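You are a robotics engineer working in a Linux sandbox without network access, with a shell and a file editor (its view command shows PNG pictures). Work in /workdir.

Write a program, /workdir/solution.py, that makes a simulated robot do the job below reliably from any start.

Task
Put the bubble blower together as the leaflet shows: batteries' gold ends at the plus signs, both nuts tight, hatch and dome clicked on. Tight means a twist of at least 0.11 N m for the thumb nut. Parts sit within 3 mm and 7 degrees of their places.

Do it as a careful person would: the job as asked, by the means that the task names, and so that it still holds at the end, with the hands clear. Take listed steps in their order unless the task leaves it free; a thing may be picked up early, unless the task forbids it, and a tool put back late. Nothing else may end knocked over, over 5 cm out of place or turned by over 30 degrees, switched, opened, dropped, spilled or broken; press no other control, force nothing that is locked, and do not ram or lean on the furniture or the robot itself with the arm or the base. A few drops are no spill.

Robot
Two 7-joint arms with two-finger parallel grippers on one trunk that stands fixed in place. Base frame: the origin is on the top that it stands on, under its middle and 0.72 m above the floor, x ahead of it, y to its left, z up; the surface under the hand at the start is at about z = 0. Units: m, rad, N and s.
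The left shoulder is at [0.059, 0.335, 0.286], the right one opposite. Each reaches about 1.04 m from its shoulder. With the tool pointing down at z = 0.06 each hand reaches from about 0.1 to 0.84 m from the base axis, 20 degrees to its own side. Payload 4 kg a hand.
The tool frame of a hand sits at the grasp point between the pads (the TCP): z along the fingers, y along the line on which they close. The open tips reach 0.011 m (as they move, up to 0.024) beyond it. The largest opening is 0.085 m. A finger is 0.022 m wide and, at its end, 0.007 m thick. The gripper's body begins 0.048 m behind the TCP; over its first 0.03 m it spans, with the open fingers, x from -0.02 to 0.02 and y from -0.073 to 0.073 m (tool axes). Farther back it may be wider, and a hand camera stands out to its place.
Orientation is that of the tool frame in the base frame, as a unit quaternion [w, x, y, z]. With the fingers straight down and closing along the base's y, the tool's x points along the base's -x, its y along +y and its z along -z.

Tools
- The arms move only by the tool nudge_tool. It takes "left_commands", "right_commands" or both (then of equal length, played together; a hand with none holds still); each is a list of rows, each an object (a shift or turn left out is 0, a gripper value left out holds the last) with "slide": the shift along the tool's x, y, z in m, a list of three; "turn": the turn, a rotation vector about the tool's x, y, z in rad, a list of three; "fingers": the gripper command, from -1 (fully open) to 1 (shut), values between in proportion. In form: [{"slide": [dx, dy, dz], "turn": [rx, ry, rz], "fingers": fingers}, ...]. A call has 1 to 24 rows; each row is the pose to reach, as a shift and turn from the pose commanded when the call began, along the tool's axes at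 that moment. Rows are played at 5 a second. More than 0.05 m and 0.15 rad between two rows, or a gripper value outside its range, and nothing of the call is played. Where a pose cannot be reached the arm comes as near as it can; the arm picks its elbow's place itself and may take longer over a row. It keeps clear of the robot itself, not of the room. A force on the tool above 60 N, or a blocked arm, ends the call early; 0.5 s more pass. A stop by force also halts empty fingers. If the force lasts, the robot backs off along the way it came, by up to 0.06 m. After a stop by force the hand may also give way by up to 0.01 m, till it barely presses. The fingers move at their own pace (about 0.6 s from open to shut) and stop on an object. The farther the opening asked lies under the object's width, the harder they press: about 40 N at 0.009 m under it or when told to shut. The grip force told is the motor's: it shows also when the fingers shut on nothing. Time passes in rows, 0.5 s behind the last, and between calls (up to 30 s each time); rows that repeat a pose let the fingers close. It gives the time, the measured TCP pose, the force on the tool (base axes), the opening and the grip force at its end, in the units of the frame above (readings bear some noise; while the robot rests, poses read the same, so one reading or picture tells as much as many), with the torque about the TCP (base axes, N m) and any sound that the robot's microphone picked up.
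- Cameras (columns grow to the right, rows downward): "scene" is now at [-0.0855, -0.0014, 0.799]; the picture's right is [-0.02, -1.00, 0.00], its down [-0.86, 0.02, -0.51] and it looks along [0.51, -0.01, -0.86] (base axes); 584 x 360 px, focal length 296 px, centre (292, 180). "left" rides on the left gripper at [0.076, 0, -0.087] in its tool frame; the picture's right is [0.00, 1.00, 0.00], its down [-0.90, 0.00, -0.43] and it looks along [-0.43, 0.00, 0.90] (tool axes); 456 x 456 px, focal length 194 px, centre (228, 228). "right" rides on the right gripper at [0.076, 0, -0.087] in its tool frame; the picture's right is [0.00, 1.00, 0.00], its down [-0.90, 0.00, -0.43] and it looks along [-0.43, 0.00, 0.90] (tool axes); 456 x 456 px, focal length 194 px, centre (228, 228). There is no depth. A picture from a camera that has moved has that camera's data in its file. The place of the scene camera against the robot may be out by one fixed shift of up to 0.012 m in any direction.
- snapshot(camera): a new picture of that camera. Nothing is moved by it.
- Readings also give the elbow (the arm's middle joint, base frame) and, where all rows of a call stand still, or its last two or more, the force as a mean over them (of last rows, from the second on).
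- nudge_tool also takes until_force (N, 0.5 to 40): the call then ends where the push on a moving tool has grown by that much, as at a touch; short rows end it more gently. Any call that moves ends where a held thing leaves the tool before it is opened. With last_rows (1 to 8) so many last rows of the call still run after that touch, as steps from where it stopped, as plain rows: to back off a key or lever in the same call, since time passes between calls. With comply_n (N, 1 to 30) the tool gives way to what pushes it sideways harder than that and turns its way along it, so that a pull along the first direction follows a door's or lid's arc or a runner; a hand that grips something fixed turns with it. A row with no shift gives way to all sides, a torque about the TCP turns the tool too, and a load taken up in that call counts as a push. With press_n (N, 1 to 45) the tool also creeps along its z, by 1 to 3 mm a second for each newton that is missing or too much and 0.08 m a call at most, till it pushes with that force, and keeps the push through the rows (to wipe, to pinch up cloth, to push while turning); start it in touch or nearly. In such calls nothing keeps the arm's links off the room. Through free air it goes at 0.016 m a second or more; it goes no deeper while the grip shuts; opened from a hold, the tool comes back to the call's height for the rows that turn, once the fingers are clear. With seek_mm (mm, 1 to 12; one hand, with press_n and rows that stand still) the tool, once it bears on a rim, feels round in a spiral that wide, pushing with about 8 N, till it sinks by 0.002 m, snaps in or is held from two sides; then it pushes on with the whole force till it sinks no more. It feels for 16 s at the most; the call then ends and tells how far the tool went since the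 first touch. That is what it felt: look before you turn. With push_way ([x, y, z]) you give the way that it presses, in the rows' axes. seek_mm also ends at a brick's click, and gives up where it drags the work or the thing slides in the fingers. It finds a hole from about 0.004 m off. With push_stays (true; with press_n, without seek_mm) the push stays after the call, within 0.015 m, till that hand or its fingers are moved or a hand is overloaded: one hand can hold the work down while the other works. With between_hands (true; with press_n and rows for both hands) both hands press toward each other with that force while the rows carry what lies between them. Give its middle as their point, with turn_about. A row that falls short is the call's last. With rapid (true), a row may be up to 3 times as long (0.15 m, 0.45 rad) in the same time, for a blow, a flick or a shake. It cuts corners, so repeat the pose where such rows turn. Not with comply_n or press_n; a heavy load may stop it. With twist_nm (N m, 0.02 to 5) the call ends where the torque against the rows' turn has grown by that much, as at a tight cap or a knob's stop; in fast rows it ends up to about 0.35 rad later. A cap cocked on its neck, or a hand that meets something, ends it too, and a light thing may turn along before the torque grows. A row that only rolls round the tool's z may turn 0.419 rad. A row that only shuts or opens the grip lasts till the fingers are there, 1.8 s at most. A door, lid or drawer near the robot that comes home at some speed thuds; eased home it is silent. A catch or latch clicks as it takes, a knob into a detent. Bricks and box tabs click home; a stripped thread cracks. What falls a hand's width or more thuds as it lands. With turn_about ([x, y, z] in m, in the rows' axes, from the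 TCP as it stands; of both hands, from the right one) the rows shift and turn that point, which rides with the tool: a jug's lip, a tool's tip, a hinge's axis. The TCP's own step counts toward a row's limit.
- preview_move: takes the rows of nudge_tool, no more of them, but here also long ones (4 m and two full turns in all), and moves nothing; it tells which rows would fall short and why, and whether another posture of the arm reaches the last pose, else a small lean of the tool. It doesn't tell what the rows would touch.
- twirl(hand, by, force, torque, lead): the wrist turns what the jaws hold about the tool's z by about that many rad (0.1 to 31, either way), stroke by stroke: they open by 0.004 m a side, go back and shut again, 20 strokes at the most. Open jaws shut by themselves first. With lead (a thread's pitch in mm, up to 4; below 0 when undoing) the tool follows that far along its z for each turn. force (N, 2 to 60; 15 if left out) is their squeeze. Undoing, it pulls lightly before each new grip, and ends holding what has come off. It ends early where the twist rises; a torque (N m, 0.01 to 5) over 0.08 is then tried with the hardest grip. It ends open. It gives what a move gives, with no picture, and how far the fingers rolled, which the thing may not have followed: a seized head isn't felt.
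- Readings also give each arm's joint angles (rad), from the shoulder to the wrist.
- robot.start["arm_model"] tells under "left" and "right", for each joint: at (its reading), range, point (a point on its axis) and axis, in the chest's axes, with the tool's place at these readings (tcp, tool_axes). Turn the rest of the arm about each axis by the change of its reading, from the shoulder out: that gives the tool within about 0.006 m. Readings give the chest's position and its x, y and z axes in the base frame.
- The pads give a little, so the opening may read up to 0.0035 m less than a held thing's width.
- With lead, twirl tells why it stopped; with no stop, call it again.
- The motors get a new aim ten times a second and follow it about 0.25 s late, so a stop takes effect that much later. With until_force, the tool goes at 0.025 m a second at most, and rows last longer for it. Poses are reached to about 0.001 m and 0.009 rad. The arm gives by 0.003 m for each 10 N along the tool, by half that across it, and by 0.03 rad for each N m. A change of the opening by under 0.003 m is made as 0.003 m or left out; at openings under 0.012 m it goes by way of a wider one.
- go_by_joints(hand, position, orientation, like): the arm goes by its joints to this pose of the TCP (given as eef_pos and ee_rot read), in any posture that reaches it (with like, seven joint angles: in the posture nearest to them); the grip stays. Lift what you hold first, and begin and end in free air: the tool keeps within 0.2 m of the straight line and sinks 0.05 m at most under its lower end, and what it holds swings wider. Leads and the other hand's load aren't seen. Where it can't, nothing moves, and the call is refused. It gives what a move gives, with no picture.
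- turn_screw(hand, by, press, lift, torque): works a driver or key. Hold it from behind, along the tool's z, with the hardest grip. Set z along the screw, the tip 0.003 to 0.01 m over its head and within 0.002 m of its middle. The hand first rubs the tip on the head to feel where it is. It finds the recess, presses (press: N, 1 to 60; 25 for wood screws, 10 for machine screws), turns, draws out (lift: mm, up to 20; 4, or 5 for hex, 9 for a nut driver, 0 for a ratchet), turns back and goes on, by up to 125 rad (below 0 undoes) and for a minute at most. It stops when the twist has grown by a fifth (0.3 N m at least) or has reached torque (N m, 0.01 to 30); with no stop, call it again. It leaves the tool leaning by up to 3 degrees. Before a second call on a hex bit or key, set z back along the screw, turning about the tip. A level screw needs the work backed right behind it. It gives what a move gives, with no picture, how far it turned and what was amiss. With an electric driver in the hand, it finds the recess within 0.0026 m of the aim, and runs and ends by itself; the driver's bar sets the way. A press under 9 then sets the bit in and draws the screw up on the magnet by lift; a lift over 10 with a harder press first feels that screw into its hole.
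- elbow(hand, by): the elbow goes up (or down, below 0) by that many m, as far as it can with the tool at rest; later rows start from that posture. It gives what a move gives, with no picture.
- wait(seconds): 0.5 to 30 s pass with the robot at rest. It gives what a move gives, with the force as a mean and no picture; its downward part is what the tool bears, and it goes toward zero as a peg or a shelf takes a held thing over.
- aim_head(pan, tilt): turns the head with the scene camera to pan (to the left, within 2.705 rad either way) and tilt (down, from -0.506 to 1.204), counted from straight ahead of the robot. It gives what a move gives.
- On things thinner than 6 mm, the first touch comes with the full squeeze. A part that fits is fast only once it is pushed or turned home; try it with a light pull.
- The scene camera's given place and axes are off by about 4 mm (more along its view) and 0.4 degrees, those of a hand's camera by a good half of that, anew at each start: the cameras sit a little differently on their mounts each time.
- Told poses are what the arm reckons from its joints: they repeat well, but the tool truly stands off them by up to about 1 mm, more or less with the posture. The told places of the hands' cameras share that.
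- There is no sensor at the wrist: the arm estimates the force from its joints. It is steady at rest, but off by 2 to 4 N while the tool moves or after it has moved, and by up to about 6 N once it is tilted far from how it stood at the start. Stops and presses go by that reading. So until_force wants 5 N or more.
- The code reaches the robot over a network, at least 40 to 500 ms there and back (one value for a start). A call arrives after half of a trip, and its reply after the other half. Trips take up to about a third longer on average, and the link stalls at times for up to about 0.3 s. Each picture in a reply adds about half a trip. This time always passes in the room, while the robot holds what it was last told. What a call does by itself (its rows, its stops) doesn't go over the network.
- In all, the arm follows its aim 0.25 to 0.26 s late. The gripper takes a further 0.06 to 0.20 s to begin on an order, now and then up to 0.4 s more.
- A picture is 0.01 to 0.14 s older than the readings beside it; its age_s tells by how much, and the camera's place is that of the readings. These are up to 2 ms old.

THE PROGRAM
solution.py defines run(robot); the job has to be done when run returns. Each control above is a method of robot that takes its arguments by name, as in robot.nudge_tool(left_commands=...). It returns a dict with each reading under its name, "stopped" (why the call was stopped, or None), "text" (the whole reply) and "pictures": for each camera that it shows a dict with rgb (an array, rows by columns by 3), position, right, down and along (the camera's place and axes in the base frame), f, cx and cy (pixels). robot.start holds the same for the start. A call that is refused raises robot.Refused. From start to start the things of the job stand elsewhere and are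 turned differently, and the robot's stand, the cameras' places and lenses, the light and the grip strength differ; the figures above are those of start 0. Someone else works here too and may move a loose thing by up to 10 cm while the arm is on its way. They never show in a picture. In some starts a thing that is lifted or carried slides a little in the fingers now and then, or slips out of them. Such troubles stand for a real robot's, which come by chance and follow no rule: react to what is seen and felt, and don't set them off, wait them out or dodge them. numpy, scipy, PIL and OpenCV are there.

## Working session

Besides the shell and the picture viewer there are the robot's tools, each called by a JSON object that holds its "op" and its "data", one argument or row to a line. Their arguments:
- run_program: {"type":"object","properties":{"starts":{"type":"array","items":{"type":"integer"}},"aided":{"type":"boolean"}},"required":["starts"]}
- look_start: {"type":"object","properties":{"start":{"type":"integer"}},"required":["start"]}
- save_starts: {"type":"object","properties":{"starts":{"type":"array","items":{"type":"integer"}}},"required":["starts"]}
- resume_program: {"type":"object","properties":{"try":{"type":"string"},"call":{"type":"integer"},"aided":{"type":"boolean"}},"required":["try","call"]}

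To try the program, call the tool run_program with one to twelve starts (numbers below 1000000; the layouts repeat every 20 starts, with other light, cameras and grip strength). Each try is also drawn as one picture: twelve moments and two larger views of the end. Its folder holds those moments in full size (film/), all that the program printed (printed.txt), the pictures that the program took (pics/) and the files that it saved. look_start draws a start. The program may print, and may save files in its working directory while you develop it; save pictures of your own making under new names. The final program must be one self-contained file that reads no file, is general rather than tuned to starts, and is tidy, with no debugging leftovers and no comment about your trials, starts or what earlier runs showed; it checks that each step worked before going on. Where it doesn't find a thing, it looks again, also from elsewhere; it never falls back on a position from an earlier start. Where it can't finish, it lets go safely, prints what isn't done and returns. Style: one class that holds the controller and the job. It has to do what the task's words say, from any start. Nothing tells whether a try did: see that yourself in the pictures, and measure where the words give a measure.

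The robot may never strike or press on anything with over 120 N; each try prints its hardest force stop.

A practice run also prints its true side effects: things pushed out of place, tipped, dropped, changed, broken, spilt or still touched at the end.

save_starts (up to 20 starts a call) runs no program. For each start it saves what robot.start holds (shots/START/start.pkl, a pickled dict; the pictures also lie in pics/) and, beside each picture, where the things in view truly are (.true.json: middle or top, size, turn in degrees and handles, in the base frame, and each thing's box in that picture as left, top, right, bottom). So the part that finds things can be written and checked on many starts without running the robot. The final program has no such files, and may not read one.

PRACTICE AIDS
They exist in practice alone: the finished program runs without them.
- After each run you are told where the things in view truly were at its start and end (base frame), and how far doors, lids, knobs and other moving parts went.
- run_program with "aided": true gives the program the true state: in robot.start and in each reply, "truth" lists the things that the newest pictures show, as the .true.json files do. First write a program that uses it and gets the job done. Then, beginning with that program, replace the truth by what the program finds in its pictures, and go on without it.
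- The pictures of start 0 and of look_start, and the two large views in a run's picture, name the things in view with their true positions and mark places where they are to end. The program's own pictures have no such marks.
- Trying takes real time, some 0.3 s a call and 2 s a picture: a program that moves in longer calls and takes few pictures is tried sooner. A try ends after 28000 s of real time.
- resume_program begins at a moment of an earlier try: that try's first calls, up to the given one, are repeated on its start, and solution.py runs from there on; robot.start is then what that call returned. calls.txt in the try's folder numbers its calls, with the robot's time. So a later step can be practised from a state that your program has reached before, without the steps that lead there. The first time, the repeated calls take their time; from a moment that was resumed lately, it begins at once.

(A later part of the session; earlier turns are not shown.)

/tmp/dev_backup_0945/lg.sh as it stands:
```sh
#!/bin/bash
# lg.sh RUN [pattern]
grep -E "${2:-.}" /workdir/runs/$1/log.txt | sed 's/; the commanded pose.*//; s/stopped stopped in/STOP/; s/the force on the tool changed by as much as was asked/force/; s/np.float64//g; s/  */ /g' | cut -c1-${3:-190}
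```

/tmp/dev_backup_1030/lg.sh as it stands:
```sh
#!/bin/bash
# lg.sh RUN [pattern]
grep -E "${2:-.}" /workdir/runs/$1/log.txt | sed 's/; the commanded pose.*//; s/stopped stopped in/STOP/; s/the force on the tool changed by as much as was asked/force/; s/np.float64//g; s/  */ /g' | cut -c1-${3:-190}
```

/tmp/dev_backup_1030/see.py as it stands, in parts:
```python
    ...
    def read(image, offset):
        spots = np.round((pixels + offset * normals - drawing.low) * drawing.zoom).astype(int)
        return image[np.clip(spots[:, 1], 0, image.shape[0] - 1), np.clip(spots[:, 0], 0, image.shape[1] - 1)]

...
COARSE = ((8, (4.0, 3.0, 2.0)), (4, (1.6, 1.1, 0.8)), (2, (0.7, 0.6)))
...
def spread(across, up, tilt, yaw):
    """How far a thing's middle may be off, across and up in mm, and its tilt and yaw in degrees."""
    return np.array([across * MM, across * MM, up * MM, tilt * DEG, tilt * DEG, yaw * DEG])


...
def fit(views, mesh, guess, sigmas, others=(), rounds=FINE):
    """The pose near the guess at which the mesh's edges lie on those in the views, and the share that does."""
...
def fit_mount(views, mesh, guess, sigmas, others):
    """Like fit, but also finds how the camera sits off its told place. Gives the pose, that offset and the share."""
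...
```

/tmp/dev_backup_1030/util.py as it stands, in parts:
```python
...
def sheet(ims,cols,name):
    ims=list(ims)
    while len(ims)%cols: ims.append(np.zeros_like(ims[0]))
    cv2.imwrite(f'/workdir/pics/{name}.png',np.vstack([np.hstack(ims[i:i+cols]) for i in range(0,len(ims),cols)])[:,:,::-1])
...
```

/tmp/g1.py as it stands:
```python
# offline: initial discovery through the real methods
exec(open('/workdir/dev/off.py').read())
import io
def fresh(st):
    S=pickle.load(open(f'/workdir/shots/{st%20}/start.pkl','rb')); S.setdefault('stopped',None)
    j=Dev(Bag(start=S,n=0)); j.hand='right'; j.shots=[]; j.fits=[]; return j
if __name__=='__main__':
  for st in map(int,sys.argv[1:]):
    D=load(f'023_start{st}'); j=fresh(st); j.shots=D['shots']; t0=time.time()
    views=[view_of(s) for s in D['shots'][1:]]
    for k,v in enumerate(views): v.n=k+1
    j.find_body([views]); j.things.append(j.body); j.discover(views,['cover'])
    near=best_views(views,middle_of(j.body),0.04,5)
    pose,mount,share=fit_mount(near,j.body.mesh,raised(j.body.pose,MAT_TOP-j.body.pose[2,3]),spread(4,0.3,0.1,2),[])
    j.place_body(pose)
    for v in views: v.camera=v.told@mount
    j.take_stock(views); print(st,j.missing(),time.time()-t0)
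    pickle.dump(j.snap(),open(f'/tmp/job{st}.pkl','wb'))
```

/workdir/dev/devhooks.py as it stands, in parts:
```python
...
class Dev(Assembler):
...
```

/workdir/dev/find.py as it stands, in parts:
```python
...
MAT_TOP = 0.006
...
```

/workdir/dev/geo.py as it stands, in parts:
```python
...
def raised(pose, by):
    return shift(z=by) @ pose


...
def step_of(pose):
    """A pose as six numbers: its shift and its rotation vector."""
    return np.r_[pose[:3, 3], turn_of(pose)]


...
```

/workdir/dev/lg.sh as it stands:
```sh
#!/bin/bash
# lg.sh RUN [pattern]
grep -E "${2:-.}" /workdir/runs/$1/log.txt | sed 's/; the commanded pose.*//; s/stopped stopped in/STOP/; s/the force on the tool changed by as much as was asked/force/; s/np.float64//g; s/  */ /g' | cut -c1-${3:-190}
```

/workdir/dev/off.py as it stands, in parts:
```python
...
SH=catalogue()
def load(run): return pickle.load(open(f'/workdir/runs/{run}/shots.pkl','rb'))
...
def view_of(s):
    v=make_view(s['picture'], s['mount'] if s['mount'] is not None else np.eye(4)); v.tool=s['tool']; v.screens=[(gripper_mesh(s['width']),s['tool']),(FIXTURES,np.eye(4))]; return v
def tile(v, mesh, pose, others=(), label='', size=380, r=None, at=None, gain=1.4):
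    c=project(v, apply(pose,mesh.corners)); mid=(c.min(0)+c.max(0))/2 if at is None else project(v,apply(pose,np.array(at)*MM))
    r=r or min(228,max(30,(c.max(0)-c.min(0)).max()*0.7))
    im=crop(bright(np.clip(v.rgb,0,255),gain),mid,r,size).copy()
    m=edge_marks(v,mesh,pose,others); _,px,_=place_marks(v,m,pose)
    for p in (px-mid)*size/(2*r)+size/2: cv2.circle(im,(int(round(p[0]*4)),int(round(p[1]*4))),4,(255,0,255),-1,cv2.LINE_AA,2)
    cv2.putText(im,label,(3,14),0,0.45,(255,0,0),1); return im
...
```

View /workdir/runs/025_start107/film.png

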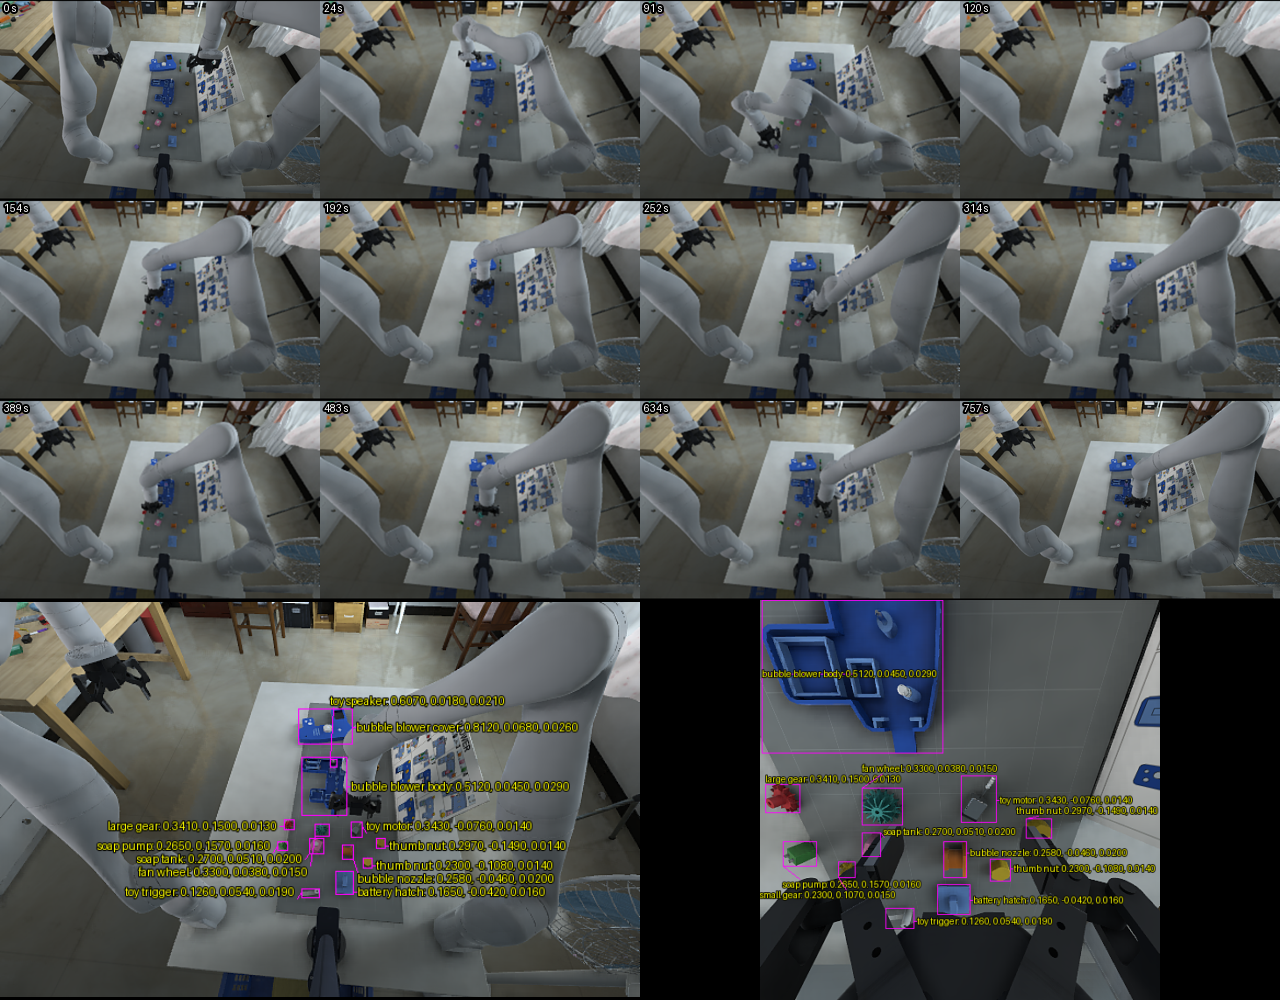

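```bash
cd /workdir; for r in 025_start104 025_start109 025_start111; do echo "#### $r"; dev/lg.sh $r 'SLIP|NOT CONF|LOAD SH|MISS|no route|PINCH|verified|click|untwist|spot|SOUND|eased|placed (nut|dome|hatch)' 200; dev/lg.sh $r found 200 | tail -n +19; done
```

```text
#### 025_start104
[34|28] == switch ('right', 2.5, 'PINCH to 0', 0.014, '[ 84.7 135.9 34.8] yaw -118.0 tilt 0.0')
[72|35] spot [219.9 101.3 34.9] yaw -116.4 tilt 0.0 -> [220. 100. 6.] yaw 64.0 tilt 0.0
[75|37] SLIP switch [171.7 112.5 43.8] yaw 64.0 tilt 0.6
[82|46] == switch ('right', 2.5, 'PINCH to 0', 0.014, '[113.7 129.6 35. ] yaw -26.3 tilt 0.0')
[90|53] spot [218.4 100.2 35.5] yaw -27.2 tilt 0.0 -> [220. 100. 6.] yaw -119.6 tilt 0.0
[147|94] verified switch 0 [([-63.5, 27.1, 17.0], -1, 0)]
[168|112] verified speaker 1 [([-94.5, 28.6, 15.0], 136, 0)]
[191|131] verified motor 2 [([-49.8, 66.9, 18.0], 0, 0)]
[213|150] verified nozzle 3 [([105.8, 44.1, 18.0], -1, 0)]
[232|168] verified tank 4 [([51.7, -19.9, 18.0], 0, 0)]
[232|168] == pump ('right', 13.9, 'PINCH to 0', 0.014, '[172.3 161.8 32.2] yaw -56.0 tilt 0.0')
[254|177] spot [240.1 89.1 32.6] yaw -26.5 tilt 60.0 -> [220. 100. 6.] yaw -117.1 tilt 0.0
[319|226] verified pump 5 [([58.4, 23.0, 18.0], 179, 0)]
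[350|245] verified trigger 6 [([-39.0, 0.7, 17.0], 0, 3)]
[371|263] verified fan 7 [([25.8, 45.5, 24.0], 0, 0)]
[391|281] verified small gear 8 [([-4.2, 46.1, 24.0], 130, 0)]
[412|299] verified large gear 9 [([-29.2, 46.5, 24.0], -89, 0)]
[432|317] verified battery 10 [([180.8, 272.9, 7.0], -91, 9), ([-94.8, -46.4, 19.0], -90, 15)]
[467|338] verified battery 11 [([-68.8, -47.8, 19.0], 90, 15), ([-94.8, -46.4, 19.0], -90, 15)]
[509|365] verified cover 12 [([-12.0, 0.2, 36.0], 0, 0)]
[533|381] placed nut True [([-99.9, 64.7, 61.0], -90, 1), ([168.1, -338.0, 8.0], 19, 0)]
[553|396] placed nut True [([-100.9, 64.8, 50.0], -91, 0), ([72.1, 60.7, 61.0], 60, 0)]
[581|411] SOUND nudge_tool heard snap
[581|411] click snap stopped in row 21 (right hand): force
[582|412] eased [600.5 111.4 78. ] yaw 0.8 tilt 0.6 [-0.6, -0.5, 1.5]
[584|414] placed dome True []
[612|429] SOUND nudge_tool heard snap
[612|429] click snap None [514.5 175.3 68.1] yaw -178.9 tilt 1.2 [-3.3, -0.4, 22.1]
[613|430] eased [514.6 175. 68.4] yaw -178.9 tilt 1.3 [-1.4, 1.5, 16.3]
[617|432] placed hatch True []
[106|68] found switch #26/4 [219.7 101.3 6. ] yaw -118.0 tilt 0.0 0.78 126 [(109, 180), (109, 180)] None err [-0.3 1.3 -0.9] true tilt 0 yaw -117.0
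[276|192] found pump #71/4 [226.2 97.2 6. ] yaw -116.6 tilt 0.0 0.8 148 [(97, 180), (97, 180)] None err [ 0.2 1.2 -0.7] true tilt 0 yaw 64.0
#### 025_start109
[89|47] verified switch 0 [([-64.0, 27.0, 17.0], -180, 0)]
[89|47] == speaker ('right', 9.9, 'PINCH to 0', 0.014, '[219.2 174.1 31. ] yaw -96.2 tilt 30.5')
[96|54] spot [228.1 84.8 33.1] yaw -66.0 tilt 45.0 -> [220. 100. 6.] yaw 114.0 tilt 0.0
[142|88] verified speaker 1 [([-96.0, 28.0, 15.0], -60, 0)]
[173|107] verified motor 2 [([-49.0, 67.0, 18.0], 0, 0)]
[208|131] verified nozzle 3 [([105.0, 45.0, 18.0], 0, 0)]
[226|149] verified tank 4 [([51.0, -20.0, 18.0], 0, 0)]
[244|167] verified pump 5 [([59.0, 21.0, 18.0], 1, 0)]
[268|185] verified trigger 6 [([-39.0, 2.0, 17.0], 0, 3)]
[287|203] verified fan 7 [([25.0, 46.0, 24.0], 23, 0)]
[306|221] verified small gear 8 [([-3.0, 47.0, 24.0], -135, 0)]
[326|239] verified large gear 9 [([-29.0, 47.0, 24.0], 30, 0)]
[372|265] verified battery 10 [([-328.0, 132.0, 7.0], 0, 9), ([-96.0, -46.0, 19.0], -90, 15)]
[418|289] verified battery 11 [([-70.0, -48.0, 19.0], 90, 15), ([-96.0, -46.0, 19.0], -90, 15)]
[464|318] verified cover 12 [([-12.0, 1.0, 36.0], 0, 0)]
[482|333] placed nut True [([-101.0, 65.0, 61.0], -91, 1), ([343.0, 194.0, 8.0], 170, 0)]
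[499|348] placed nut True [([-101.0, 66.0, 50.0], -91, 0), ([72.0, 61.0, 61.0], -179, 1)]
[516|362] SOUND nudge_tool heard snap
[516|362] click snap stopped in row 16 (left hand): force
[517|363] eased [534.9 9. 78.6] yaw -119.4 tilt 0.4 [-0.1, -2.1, -0.4]
[520|365] placed dome True []
[542|379] SOUND nudge_tool heard snap
[542|379] click snap stopped in row 16 (left hand): force
[543|380] eased [595.1 94.2 71.2] yaw 89.8 tilt 0.6 [0.9, -1.9, -0.3]
[546|382] placed hatch True []
#### 025_start111
[4|2] untwist [ 2.06 -0.3 1.8 1.58 0.29 1.49 2.87]
[72|32] == switch ('right', 39.6, 'PINCH to 90', 0.014, '[124.7 61. 34.7] yaw -159.2 tilt 45.0')
[112|39] spot [231.3 36.1 33.4] yaw 141.9 tilt 42.0 -> [235.5 32.5 12. ] yaw 141.7 tilt 90.0
[138|53] == switch ('right', 7.9, 'PINCH to 0', 0.014, '[229.8 38.1 32.7] yaw 140.9 tilt 45.0')
[151|61] spot [261.1 12.5 33.8] yaw 140.1 tilt 45.0 -> [245. 25. 6.] yaw 140.3 tilt 0.0
[210|97] verified switch 0 [([-63.3, 26.9, 17.0], 178, 0)]
[237|115] verified speaker 1 [([-95.1, 27.6, 15.0], 61, 0)]
[260|133] verified motor 2 [([-49.3, 66.7, 18.0], -1, 0)]
[311|159] verified nozzle 3 [([105.0, 44.7, 18.0], -1, 0)]
[311|159] == tank ('left', 2.9, 'PINCH to 0', 0.014, '[261.7 191. 29.4] yaw 104.5 tilt 15.0')
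[321|166] spot [420.6 69.2 36. ] yaw 104.7 tilt 15.0 -> [420. 75. 6.] yaw -166.6 tilt 0.0
[373|198] verified tank 4 [([51.6, -20.3, 18.0], 0, 0)]
[398|216] verified pump 5 [([58.9, 21.1, 18.0], -1, 0)]
[427|235] verified trigger 6 [([-38.9, 0.5, 17.0], 1, 3)]
[427|235] == fan ('left', 4.8, 'PINCH to 0', 0.014, '[399.4 163.7 32.8] yaw -88.8 tilt 0.3')
[437|242] spot [420.7 76.8 37.3] yaw -88.4 tilt 12.0 -> [420. 75. 6.1] yaw -87.4 tilt 0.0
[484|274] verified fan 7 [([26.1, 46.8, 24.0], 176, 0)]
[507|292] verified small gear 8 [([-3.9, 46.1, 24.0], 0, 0)]
[542|311] verified large gear 9 [([-29.6, 46.3, 24.0], -121, 0)]
[542|311] == battery ('left', 7.4, 'PINCH to 0', 0.014, '[746.7 -85.4 35.4] yaw -0.2 tilt 30.0')
[555|319] spot [711.9 -74.6 37.6] yaw -0.6 tilt 27.0 -> [720. -75. 5.9] yaw -179.7 tilt 0.0
[565|325] no route []
[611|350] verified battery 10 [([-273.3, -232.7, 7.0], 77, 9), ([-95.0, -47.1, 19.0], -88, 15)]
[639|368] verified battery 11 [([-68.5, -48.0, 19.0], 90, 15), ([-95.0, -47.1, 19.0], -88, 15)]
[688|396] verified cover 12 [([-11.4, -0.7, 36.0], 0, 0)]
[711|411] placed nut True [([-101.1, 64.2, 60.0], -29, 2), ([-157.0, 404.5, 8.0], -40, 0)]
[732|426] placed nut True [([-101.1, 64.2, 50.0], -29, 0), ([71.6, 61.2, 62.0], 29, 1)]
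[765|442] SOUND nudge_tool heard snap
[765|442] click snap stopped in row 16 (right hand): force
[766|443] eased [520. 101.3 81.7] yaw -77.1 tilt 0.5 [-1.2, 0.0, 2.2]
[769|445] placed dome True []
[805|460] SOUND nudge_tool heard snap
[805|460] click snap stopped in row 19 (left hand): force
[806|461] eased [616.7 59.2 70.5] yaw 13.3 tilt 0.3 [-0.6, -0.6, 0.7]
[809|463] placed hatch True [([-81.9, -48.0, 49.0], 0, 0)]
[176|76] found switch #26/4 [245.3 26.1 6. ] yaw -43.3 tilt 0.0 0.56 93 [(89, 180), (89, 180)] None err [-1.7 0.1 -0.9] true tilt 0 yaw -42.0
[344|180] found tank #65/4 [418.9 73.9 6. ] yaw 13.3 tilt 0.0 0.75 340 [(273, 0), (252, 179)] None err [-0.1 -0.1 -0.8] true tilt 0 yaw 14.0
[456|256] found fan #93/4 [419.4 73.9 6.1] yaw 116.1 tilt 0.0 0.65 314 [(104, 180), (104, 180)] None err [-0.6 -0.1 -0.4] true tilt 0 yaw -87.0
[574|331] found battery #120/3 [718. -75. 5.9] yaw 177.9 tilt 0.0 0.73 173 [(61, 1), (52, 0)] None err [-0. 0. -1.1] true tilt 15 yaw 179.0
```

```bash
cd /workdir; dev/lg.sh 025_start111 'found switch|found tank|CHECKPOINT [0-4] ' 200; dev/lg.sh 025_start104 'found switch' 200; sed -n '/== switch/,/verified switch/p' runs/025_start104/log.txt | cut -c1-200 | head -60; cat /tmp/g2.py
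```

```text
[72|32] found tank #7/3 [259.6 195.5 0. ] yaw -165.2 tilt 0.0 0.63 273 [(231, 1), (217, 180)] None err [-1.4 0.5 -0.8] true tilt 0 yaw 15.0
[72|32] found switch #8/2 [106.6 54.1 30.1] yaw -159.2 tilt 0.0 0.57 127 [(126, 0), (126, 0)] None err [-1.4 1.1 -0.9] true tilt 0 yaw 22.0
[72|32] CHECKPOINT 0 switch cpu 41
[126|44] CHECKPOINT 0 switch cpu 45
[138|53] found switch #19/4 [250.7 21.1 12. ] yaw 140.9 tilt 90.0 0.62 131 [(121, 90), (119, 90)] None err [-1.6 -0.4 -0. ] true tilt 90 yaw -38.0
[138|53] CHECKPOINT 0 switch cpu 46
[162|66] CHECKPOINT 0 switch cpu 47
[176|76] found switch #26/4 [245.3 26.1 6. ] yaw -43.3 tilt 0.0 0.56 93 [(89, 180), (89, 180)] None err [-1.7 0.1 -0.9] true tilt 0 yaw -42.0
[176|76] CHECKPOINT 0 switch cpu 49
[210|97] CHECKPOINT 1 speaker cpu 50
[237|115] CHECKPOINT 2 motor cpu 51
[260|133] CHECKPOINT 3 nozzle cpu 52
[311|159] CHECKPOINT 4 tank cpu 55
[333|171] CHECKPOINT 4 tank cpu 56
[344|180] found tank #65/4 [418.9 73.9 6. ] yaw 13.3 tilt 0.0 0.75 340 [(273, 0), (252, 179)] None err [-0.1 -0.1 -0.8] true tilt 0 yaw 14.0
[344|180] CHECKPOINT 4 tank cpu 59
[34|28] found switch #8/2 [ 84.7 135.9 6. ] yaw 62.0 tilt 0.0 0.8 207 [(192, 180), (192, 180)] None err [-0.3 1.9 -0.9] true tilt 0 yaw -116.0
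[82|46] found switch #19/2 [113.7 129.6 6. ] yaw -116.3 tilt 0.0 0.81 116 [(99, 180), (99, 180)] None err [ 0.7 1.6 -0.9] true tilt 0 yaw -116.0
[106|68] found switch #26/4 [219.7 101.3 6. ] yaw -118.0 tilt 0.0 0.78 126 [(109, 180), (109, 180)] None err [-0.3 1.3 -0.9] true tilt 0 yaw -117.0
[34|28] == switch ('right', 2.5, 'PINCH to 0', 0.014, '[ 84.7 135.9  34.8] yaw -118.0 tilt 0.0')
[67|30]    look switch #13/1 [ 85.2 135.2   6.2] yaw 63.3 tilt 0.2 0.82
[70|33]    near switch #14/2 [ 84.9 135.4   6. ] yaw 64.0 tilt 0.2 0.8
[72|35]    held switch #15/1 [ 83.9 135.7   5.9] yaw 64.0 tilt 0.3 0.73
[72|35] width 0.0198 0.02 20.7 in hand [-1.2  0.6  0. ] yaw -0.4 tilt 0.4
[72|35] spot [219.9 101.3  34.9] yaw -116.4 tilt 0.0 -> [220. 100.   6.] yaw 64.0 tilt 0.0
[75|37] SLIP switch [171.7 112.5  43.8] yaw 64.0 tilt 0.6
[75|37] stopped stopped in row 5 (right hand): the held thing left the tool; the commanded pose is now the measured one
[75|37] CHECKPOINT 0 switch cpu 47
[82|46]    confirm large gear #19/3 [234.6 181.9  -0.3] yaw 165.8 tilt 0.2 0.75 0.77258533 [-0.6 -0.1 -0.4] yaw -0.2 tilt 0.2
[82|46]    confirm nut #17/2 [228.7 -83.2   5.3] yaw 50.3 tilt 0.4 0.82 0.8638918 [-0.2 -0.5 -0.8] yaw 0.7 tilt 0.4
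[82|46]    confirm pump #19/3 [178.4 153.3   7.9] yaw 35.2 tilt 89.9 0.8 0.851261 [-0.4  0.1 -0.2] yaw -0.8 tilt 0.7
[82|46]    confirm small gear #18/2 [342.6 198.9  -0.2] yaw -27.5 tilt 0.5 0.73 0.7242813 [ 0.6 -0.2 -0.2] yaw 0.1 tilt 0.5
[82|46]    confirm trigger #17/2 [120.1  64.5   5.8] yaw -10.7 tilt 0.2 0.81 0.94456154 [ 0.7 -0.1 -0.2] yaw 0.2 tilt 0.2
[82|46]    confirm speaker #18/3 [277.6  78.1   6.1] yaw 134.9 tilt 0.2 0.79 0.9480369 [-0.9 -0.1  0.1] yaw -0.5 tilt 0.2
[82|46]    found switch #19/2 [113.7 129.6   6. ] yaw -116.3 tilt 0.0 0.81 116 [(99, 180), (99, 180)] None err [ 0.7  1.6 -0.9] true tilt 0 yaw -116.0
[82|46] CHECKPOINT 0 switch cpu 49
[82|46] == switch ('right', 2.5, 'PINCH to 0', 0.014, '[113.7 129.6  35. ] yaw -26.3 tilt 0.0')
[85|48]    look switch #20/1 [113.4 129.6   6.1] yaw -117.0 tilt 0.6 0.81
[88|51]    near switch #21/2 [113.4 129.4   6.2] yaw -117.0 tilt 0.6 0.82
[90|53]    held switch #22/1 [115.  130.1   6.3] yaw -119.6 tilt 0.6 0.76
[90|53] width 0.0122 0.012 20.9 in hand [-1.5  0.6  0.4] yaw 2.3 tilt 0.4
[90|53] spot [218.4 100.2  35.5] yaw -27.2 tilt 0.0 -> [220. 100.   6.] yaw -119.6 tilt 0.0
[98|58] CHECKPOINT 0 switch cpu 49
[100|61] elbow [ 0.52  0.68 -0.63  1.8   0.52  0.83  1.78] True
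[106|68]    confirm nozzle #25/3 [350.3 -12.    6. ] yaw -146.2 tilt 0.3 0.79 0.8662611 [-0.2  0.5 -0. ] yaw 0.1 tilt 1.5
[106|68]    confirm large gear #26/3 [234.2 181.6  -0.7] yaw 165.8 tilt 0.2 0.77 0.74839294 [ 0.3  0.4 -0.7] yaw 0.1 tilt 0.2
[106|68]    confirm nut #26/2 [228.8 -83.1   5.2] yaw 50.9 tilt 0.7 0.83 0.8962088 [ 0.1  0.  -0.8] yaw 0.6 tilt 0.7
[106|68]    confirm nut #26/2 [ 321.3 -160.5    5.3] yaw -171.1 tilt 0.8 0.81 0.897842 [ 0.4  1.  -0.7] yaw 2.0 tilt 0.8
[106|68]    confirm pump #25/2 [178.1 153.1   8.1] yaw 34.0 tilt 89.0 0.78 0.851937 [ 0.4  0.3 -0. ] yaw 0.0 tilt 1.1
[106|68]    confirm small gear #25/2 [342.6 198.9  -0.6] yaw -27.3 tilt 0.2 0.77 0.6930046 [ 0.1  0.1 -0.6] yaw 0.2 tilt 0.2
[106|68]    confirm speaker #25/3 [277.3  78.1   6.1] yaw 133.9 tilt 0.3 0.78 0.9565346 [0.2 0.2 0.1] yaw -0.9 tilt 0.3
[106|68]    found switch #26/4 [219.7 101.3   6. ] yaw -118.0 tilt 0.0 0.78 126 [(109, 180), (109, 180)] None err [-0.3  1.3 -0.9] true tilt 0 yaw -117.0
[106|68] CHECKPOINT 0 switch cpu 51
[106|68] == switch ('left', 7.1, 'direct', 0.014, '[219.7 101.3  44.3] yaw 62.0 tilt 0.0')
[114|69] elbow [-0.84  0.45 -0.61  1.18  0.25  1.58  2.72] True
[126|76] mount left 3 [-0.1 -0.9  0.3] yaw 0.1 tilt 0.4 0.76
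[126|76]    cal body #29/3 [563.1  89.9   6.1] yaw -89.3 tilt 0.1
[131|78]    look switch #30/1 [219.5  99.7   6. ] yaw -117.9 tilt 0.0 0.82
[133|81]    near switch #31/2 [219.8  99.6   6. ] yaw -117.5 tilt 0.1 0.8
[135|83]    held switch #32/1 [219.9  99.7   6. ] yaw -117.3 tilt 0.2 0.76
[135|83] width 0.0198 0.02 20.7 in hand [ 0.4 -0.4 -0. ] yaw -0.6 tilt 0.2
[139|86]    load switch #33/1 [589.3 183.8  61.7] yaw -89.5 tilt 0.1 0.78 0.03
[139|86]    body body #33/1 [563.1  89.8   6.4] yaw -89.3 tilt 0.2 0.74 [0.1 0.1 0.3] yaw -0.0 tilt 0.2
[142|88]    load switch #34/1 [589.3 153.7  22. ] yaw -89.5 tilt 0.2 0.77 0.09
[142|88]    body body #34/2 [563.   89.9   6.3] yaw -89.3 tilt 0.2 0.75 [-0.1 -0.1 -0.2] yaw -0.0 tilt 0.1
[143|89] insert [0. 0.] tool [-0.84 -0.42 -0.3 ] [0.1, 1.0, 1.3]
[146|91] placed switch False [([-63.5, 27.1, 29.0], -1, 0)]
[147|94]    body body #36/2 [562.7  89.9   6.1] yaw -89.3 tilt 0.3 0.75 [-0.  -0.3 -0.1] yaw 0.1 tilt 0.2
[147|94]    confirm switch #36/2 [588.3 154.    9.6] yaw -90.4 tilt 1.4 0.68 0.7309596 [ 0.2 -0.5  0.4] yaw -1.2 tilt 1.7
[147|94] verified switch 0 [([-63.5, 27.1, 17.0], -1, 0)]
exec(open('/tmp/g1.py').read().split("if __name__")[0])
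def jb(st):
    j=Dev.__new__(Dev); j.restore(Bag(n=0),pickle.load(open(f'/tmp/job{st}.pkl','rb')))
    for h in HANDS:
        side=1 if h=='left' else -1
        T=shift(0.48,0.55*side,0.36)@upright(side*40*DEG) if h=='left' else shift(0.4,0,0.1)@upright(0)
        j.state[h+'_joint angles']=posture(j.arms[h],T)[0].tolist(); j.tools[h]=T
    return j
def rescue(j,thing,verbose=True):
    """follows the planner's steps; returns number of regrips or -1"""
    place=[p for n,p in LEAFLET if n==thing.mesh.name][0]; out=[]
    for k in range(5):
        t0=time.time(); way=j.plan(thing,place); t1=time.time()
        if not way: out.append('NO PLAN %.1fs'%(t1-t0)); return -1,out
        if way.goal is not None: out.append(f'direct {way.hand} {way.cost:.1f} {t1-t0:.1f}s'); return k,out
        if way.hand!=j.hand:
            side=1 if j.hand=='left' else -1; T=shift(0.48,0.55*side,0.36)@upright(side*40*DEG)
            j.state[j.hand+'_joint angles']=posture(j.arms[j.hand],T)[0].tolist(); j.tools[j.hand]=T; j.hand=way.hand
        tool=thing.pose@way.hold; j.tools[j.hand]=tool; j.state[j.hand+'_joint angles']=posture(j.arms[j.hand],tool)[0].tolist(); j.state[j.hand+'_width']=way.width
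        j.load=Bag(thing=thing,pose=inverse(way.hold),width=way.width)
        spots=list(itertools.islice(j.free_spots(way.width+0.018),20)); n=0; ok=None
        for s in spots:
            n+=1
            if j.helps(thing,s[1],place): ok=s; break
        s=ok or (spots and spots[0])
        if not s: out.append('NO SPOT'); j.load=None; return -1,out
        r=j.route(raised(s[0],0.014),way.width)
        held=s[0]@j.load.pose
        out.append(f'{way.hand[0]} w{way.width*1000:.0f} gap{way.gap*1000:.0f} lean {tilt_of(tool@DOWN)/DEG:.0f}->{tilt_of(s[0]@DOWN)/DEG:.0f} rel {tilt_of(righted(thing.mesh,held))/DEG:.0f} drop {(apply(held,thing.mesh.corners)[:,2].min()-MAT_TOP*inside(MAT,held[:3,3]))*1000:.0f} rest {tilt_of(s[1])/DEG:.0f} c{way.cost:.0f} {t1-t0:.0f}+{time.time()-t1:.0f}s'+('' if ok else ' UNHELPFUL')+('' if r else ' NOROUTE'))
        j.load=None; thing.pose=s[1]
    return -1,out
if __name__=='__main__':
    j=jb(int(sys.argv[1]))
    for t in list(j.things[1:]):
        p=t.pose; t.pose=rested(t.mesh,p); print(t.mesh.name,round(tilt_of(p)/DEG),*rescue(j,t)); t.pose=p
```

```bash
cd /workdir; cat > /tmp/s1.py <<'E'
exec(open('/workdir/dev/off.py').read())
D=load('025_start111'); ims=[]
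for f in D['fits']:
    if f['label']=='found' and f['name']=='switch':
        for n in f['views']:
            v=view_of(D['shots'][n]); ims.append(tile(v,SH['switch'],f['pose'],[],str(n),size=300,r=25))
sheet(ims,5,'s1')
E
python /tmp/s1.py
```

```text
(no output)
```

View /workdir/pics/s1.png

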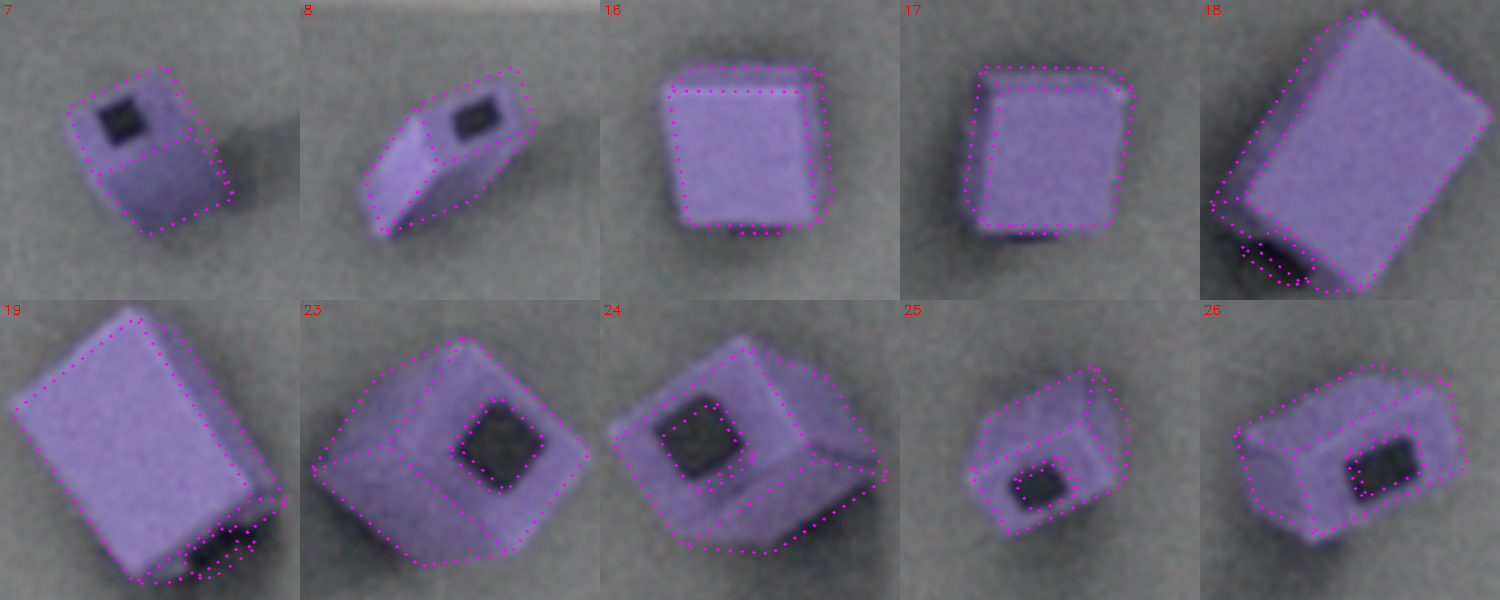

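```bash
cd /workdir; for r in 025_start104 025_start107 025_start109 025_start111; do echo "#### $r"; dev/lg.sh $r 'mount|cal body|find body' 200; done; dev/lg.sh 025_start111 'body body|insert' | head -40
```

```text
#### 025_start104
[19|22] find body ('[564.3 94.1 10.4] yaw -88.9 tilt 0.5', 0.77)
[34|28] mount right 3 [-1.5 -1.8 3.3] yaw 0.1 tilt 0.3 0.79
[34|28] cal body #12/3 [563.7 91.6 6.5] yaw -89.2 tilt 0.3
[126|76] mount left 3 [-0.1 -0.9 0.3] yaw 0.1 tilt 0.4 0.76
[126|76] cal body #29/3 [563.1 89.9 6.1] yaw -89.3 tilt 0.1
#### 025_start107
[35|24] find body ('[512. 46.8 7.2] yaw 180.0 tilt 0.3', 0.74)
[52|30] mount right 3 [-1.4 -1.5 0.2] yaw -0.1 tilt 0.2 0.74
[52|30] cal body #12/3 [511.8 45.6 6.3] yaw -179.9 tilt 0.2
#### 025_start109
[24|23] find body ('[512.6 44.9 6.3] yaw -179.8 tilt 0.1', 0.76)
[37|29] mount right 3 [-0.5 -0.9 -1.2] yaw 0.1 tilt 0.3 0.77
[37|29] cal body #12/3 [510.6 44.5 6.6] yaw -180.0 tilt 0.0
[344|246] mount left 3 [ 4.5 -2.3 1.2] yaw 0.1 tilt 0.2 0.69
[344|246] cal body #93/3 [514.2 47.5 5.9] yaw 179.9 tilt 0.1
#### 025_start111
[56|26] find body ('[551. 131.1 7.6] yaw 103.9 tilt 0.8', 0.71)
[72|32] mount right 3 [-0.5 -2.1 -0.4] yaw 0.5 tilt 0.3 0.71
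[72|32] cal body #12/3 [549.8 131.5 6.8] yaw 103.3 tilt 0.7
[278|140] mount left 3 [-1.1 -0.6 -0. ] yaw 0.4 tilt 0.1 0.78
[278|140] cal body #51/3 [551.7 129.8 6.1] yaw 103.6 tilt 0.4
[72|32] body body #5/2 [550.2 130.2 7.4] yaw 103.5 tilt 0.8 0.61 [-1.3 -0.1 0.6] yaw 0.2 tilt 0.1
[195|86] body body #30/1 [550.6 131.8 7. ] yaw 103.3 tilt 0.4 0.72 [ 1.5 -0.7 -0.3] yaw -0.2 tilt 0.4
[198|88] body body #31/2 [550.6 132.1 7.3] yaw 103.3 tilt 0.2 0.7 [ 0.2 -0. 0.2] yaw 0.0 tilt 0.2
[200|89] insert [0. 0.] tool [ 0.64 2.53 -6.3 ] [-2.2, 0.3, 2.2]
[202|91] body body #32/1 [550.8 132.1 7.4] yaw 103.4 tilt 0.2 0.72 [-0. -0.3 0.1] yaw 0.0 tilt 0.1
[204|92] insert [0. 0.] tool [-0.15 3.1 0.2 ] [-0.1, -0.5, 1.3]
[210|97] body body #34/2 [550.4 131.5 7.5] yaw 103.4 tilt 0.1 0.66 [-0.5 0.6 0.1] yaw 0.0 tilt 0.3
[227|107] body body #38/1 [550.7 131.4 7.3] yaw 103.3 tilt 0.2 0.74 [-0.2 -0.3 -0.2] yaw -0.1 tilt 0.3
[230|109] body body #39/2 [550.6 131.4 7.2] yaw 103.3 tilt 0.3 0.72 [ 0.1 0. -0.2] yaw 0.0 tilt 0.1
[232|110] insert [0. 0.] tool [-1.64 1.36 -0.54] [-1.1, -0.1, 2.0]
[237|115] body body #41/2 [550.7 131. 7.4] yaw 103.6 tilt 0.8 0.65 [-0.4 0. 0.2] yaw 0.3 tilt 0.5
[250|125] body body #45/1 [550.6 130.7 6.9] yaw 103.3 tilt 0.6 0.72 [-0.3 0.1 -0.5] yaw -0.3 tilt 0.3
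[252|127] body body #46/2 [550.6 130.7 6.8] yaw 103.3 tilt 0.5 0.71 [ 0.1 0. -0.1] yaw -0.0 tilt 0.1
[255|128] insert [0. 0.] tool [-1.15 0.99 0.05] [-1.6, -0.2, 2.1]
[260|133] body body #48/2 [550.4 130.4 7.1] yaw 103.5 tilt 0.7 0.69 [-0.2 0.2 0.3] yaw 0.2 tilt 0.3
[300|151] body body #55/1 [551.6 129.4 5.9] yaw 103.7 tilt 0.3 0.79 [-0.4 0.1 -0.2] yaw 0.1 tilt 0.1
[303|153] body body #56/2 [551.9 129.5 5.9] yaw 103.7 tilt 0.2 0.78 [ 0.1 -0.3 -0.1] yaw 0.0 tilt 0.1
[305|154] insert [0. 0.] tool [-0.3 -0.71 -0.47] [-0.7, -1.3, -0.4]
[311|159] body body #58/2 [551.8 129.5 6.5] yaw 103.7 tilt 0.3 0.75 [-0. 0.1 0.6] yaw -0.0 tilt 0.3
[361|190] body body #69/1 [551.9 129.7 6.1] yaw 103.5 tilt 0.2 0.7 [ 0.2 -0.1 -0.4] yaw -0.2 tilt 0.1
[364|192] body body #70/2 [552.1 129.7 6. ] yaw 103.5 tilt 0.1 0.71 [ 0. -0.2 -0.2] yaw -0.0 tilt 0.1
[367|193] insert [0. 0.] tool [-0.5 -0.32 -1. ] [1.5, -0.2, 2.5]
[373|198] body body #72/2 [551.8 129.7 6.2] yaw 103.4 tilt 0.3 0.72 [0. 0.3 0.3] yaw -0.1 tilt 0.3
[387|208] body body #76/1 [551.9 129.3 6. ] yaw 103.3 tilt 0.2 0.76 [-0.4 0. -0.2] yaw -0.1 tilt 0.2
[390|210] body body #77/2 [552.1 129.4 5.9] yaw 103.3 tilt 0.1 0.74 [ 0.1 -0.2 -0.1] yaw 0.0 tilt 0.1
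[392|211] insert [0. 0.] tool [ 0.32 -0.55 -0.91] [-0.3, -1.2, 1.9]
[398|216] body body #79/2 [551.6 129.4 6.1] yaw 103.3 tilt 0.2 0.73 [0.1 0.4 0.2] yaw 0.0 tilt 0.1
[414|226] body body #83/1 [551.4 129.5 6. ] yaw 103.2 tilt 0.1 0.78 [ 0.1 0.2 -0.1] yaw -0.1 tilt 0.0
[417|228] body body #84/2 [551.3 129.7 6. ] yaw 103.2 tilt 0.1 0.74 [0.2 0.1 0. ] yaw -0.0 tilt 0.0
[420|229] insert [0. 0.] tool [ 0.31 0.21 -0.6 ] [1.0, -1.0, 1.4]
[427|235] body body #86/2 [551.7 128.1 6.4] yaw 103.1 tilt 0.3 0.72 [-1.6 -0.1 0.4] yaw -0.1 tilt 0.4
[456|256] body body #93/3 [551.8 127.7 5.9] yaw 103.2 tilt 0.2 0.74 [-0.4 0. -0.5] yaw 0.1 tilt 0.2
[471|266] body body #97/1 [551.1 128.2 5.8] yaw 103.0 tilt 0.0 0.76 [ 0.6 0.6 -0.1] yaw -0.1 tilt 0.2
[474|268] body body #98/2 [551.1 128.1 5.7] yaw 103.1 tilt 0.1 0.76 [-0. 0. -0.1] yaw 0.0 tilt 0.1
[478|269] insert [0. 0.] tool [-0.13 0.19 -0.89] [0.5, -0.3, 3.6]
[484|274] body body #100/2 [550.9 127.9 6. ] yaw 103.2 tilt 0.2 0.74 [-0.2 0.3 0.3] yaw 0.1 tilt 0.2
[497|284] body body #104/1 [551.1 127.8 6. ] yaw 103.2 tilt 0.1 0.78 [-0.2 -0.1 0. ] yaw 0.0 tilt 0.1
[500|286] body body #105/2 [550.9 127.9 5.9] yaw 103.2 tilt 0.1 0.77 [ 0.2 0.1 -0.1] yaw 0.0 tilt 0.1
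[502|287] insert [0. 0.] tool [ 0.49 0.47 -0.9 ] [1.1, -0.2, 1.6]
[507|292] body body #107/2 [551.8 127.9 6.3] yaw 103.3 tilt 0.3 0.7 [-0.3 -0.9 0.4] yaw 0.1 tilt 0.2
```

```bash
cd /workdir; cat > /tmp/s2.py <<'E'
exec(open('/workdir/dev/off.py').read())
D=load('025_start111'); ims=[]
f=[f for f in D['fits'] if f['label']=='cal'][0]
mount=D['shots'][13]['mount']
vs=[]
for n in f['views']:
    s=dict(D['shots'][n]); s['mount']=mount; v=view_of(s); vs.append(v); ims.append(tile(v,SH['body'],f['pose'],[],str(n),size=660,r=190))
sheet(ims,3,'s1')
say=lambda T:Dev.say(None,T)
pose=f['pose']
for k in range(3):
    pose,m,share=fit_mount(vs,SH['body'],raised(pose,MAT_TOP-pose[2,3]),spread(4,0.3,0.1,2),[])
    print(say(pose),(step_of(m)*[1e3,1e3,1e3,57.3,57.3,57.3]).round(2),share)
for v in vs:
    p,s=fit([v],SH['body'],pose,spread(3,3,2,2),[],COARSE); print(say(p),s, say(v.tool))
print([t for t in D['shots'][12]['truth'] if 'body' in t['name']])
E
python /tmp/s2.py
```

```text
[549.8 131.5   6.8] yaw 103.1 tilt 0.7 [-0.5  -2.04 -0.33 -0.16 -0.25  0.61] 0.7120502418328821
[549.8 131.5   6.8] yaw 103.1 tilt 0.6 [-0.52 -2.03 -0.31 -0.15 -0.27  0.66] 0.711961345448262
[549.8 131.5   6.8] yaw 103.0 tilt 0.6 [-0.55 -2.01 -0.29 -0.15 -0.29  0.7 ] 0.711690583798017
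[550.  131.4   6.9] yaw 103.0 tilt 0.3 0.7105734489605535 [610.3 137.4 154.4] yaw 8.2 tilt 20.0
[549.8 131.8   7.6] yaw 103.1 tilt 0.3 0.7473402181963427 [589.2  34.  142.2] yaw -66.7 tilt 0.1
[549.9 131.3   6.2] yaw 103.1 tilt 0.5 0.7122148094467832 [436.5  84.1 127.6] yaw -156.8 tilt 12.0
[{'name': 'bubble blower body', 'centre': [0.552, 0.13, 0.029], 'size': [0.242, 0.174, 0.046], 'yaw': 104.0, 'tilt': 0, 'foot_top_z': [0.006, 0.052]}]
```

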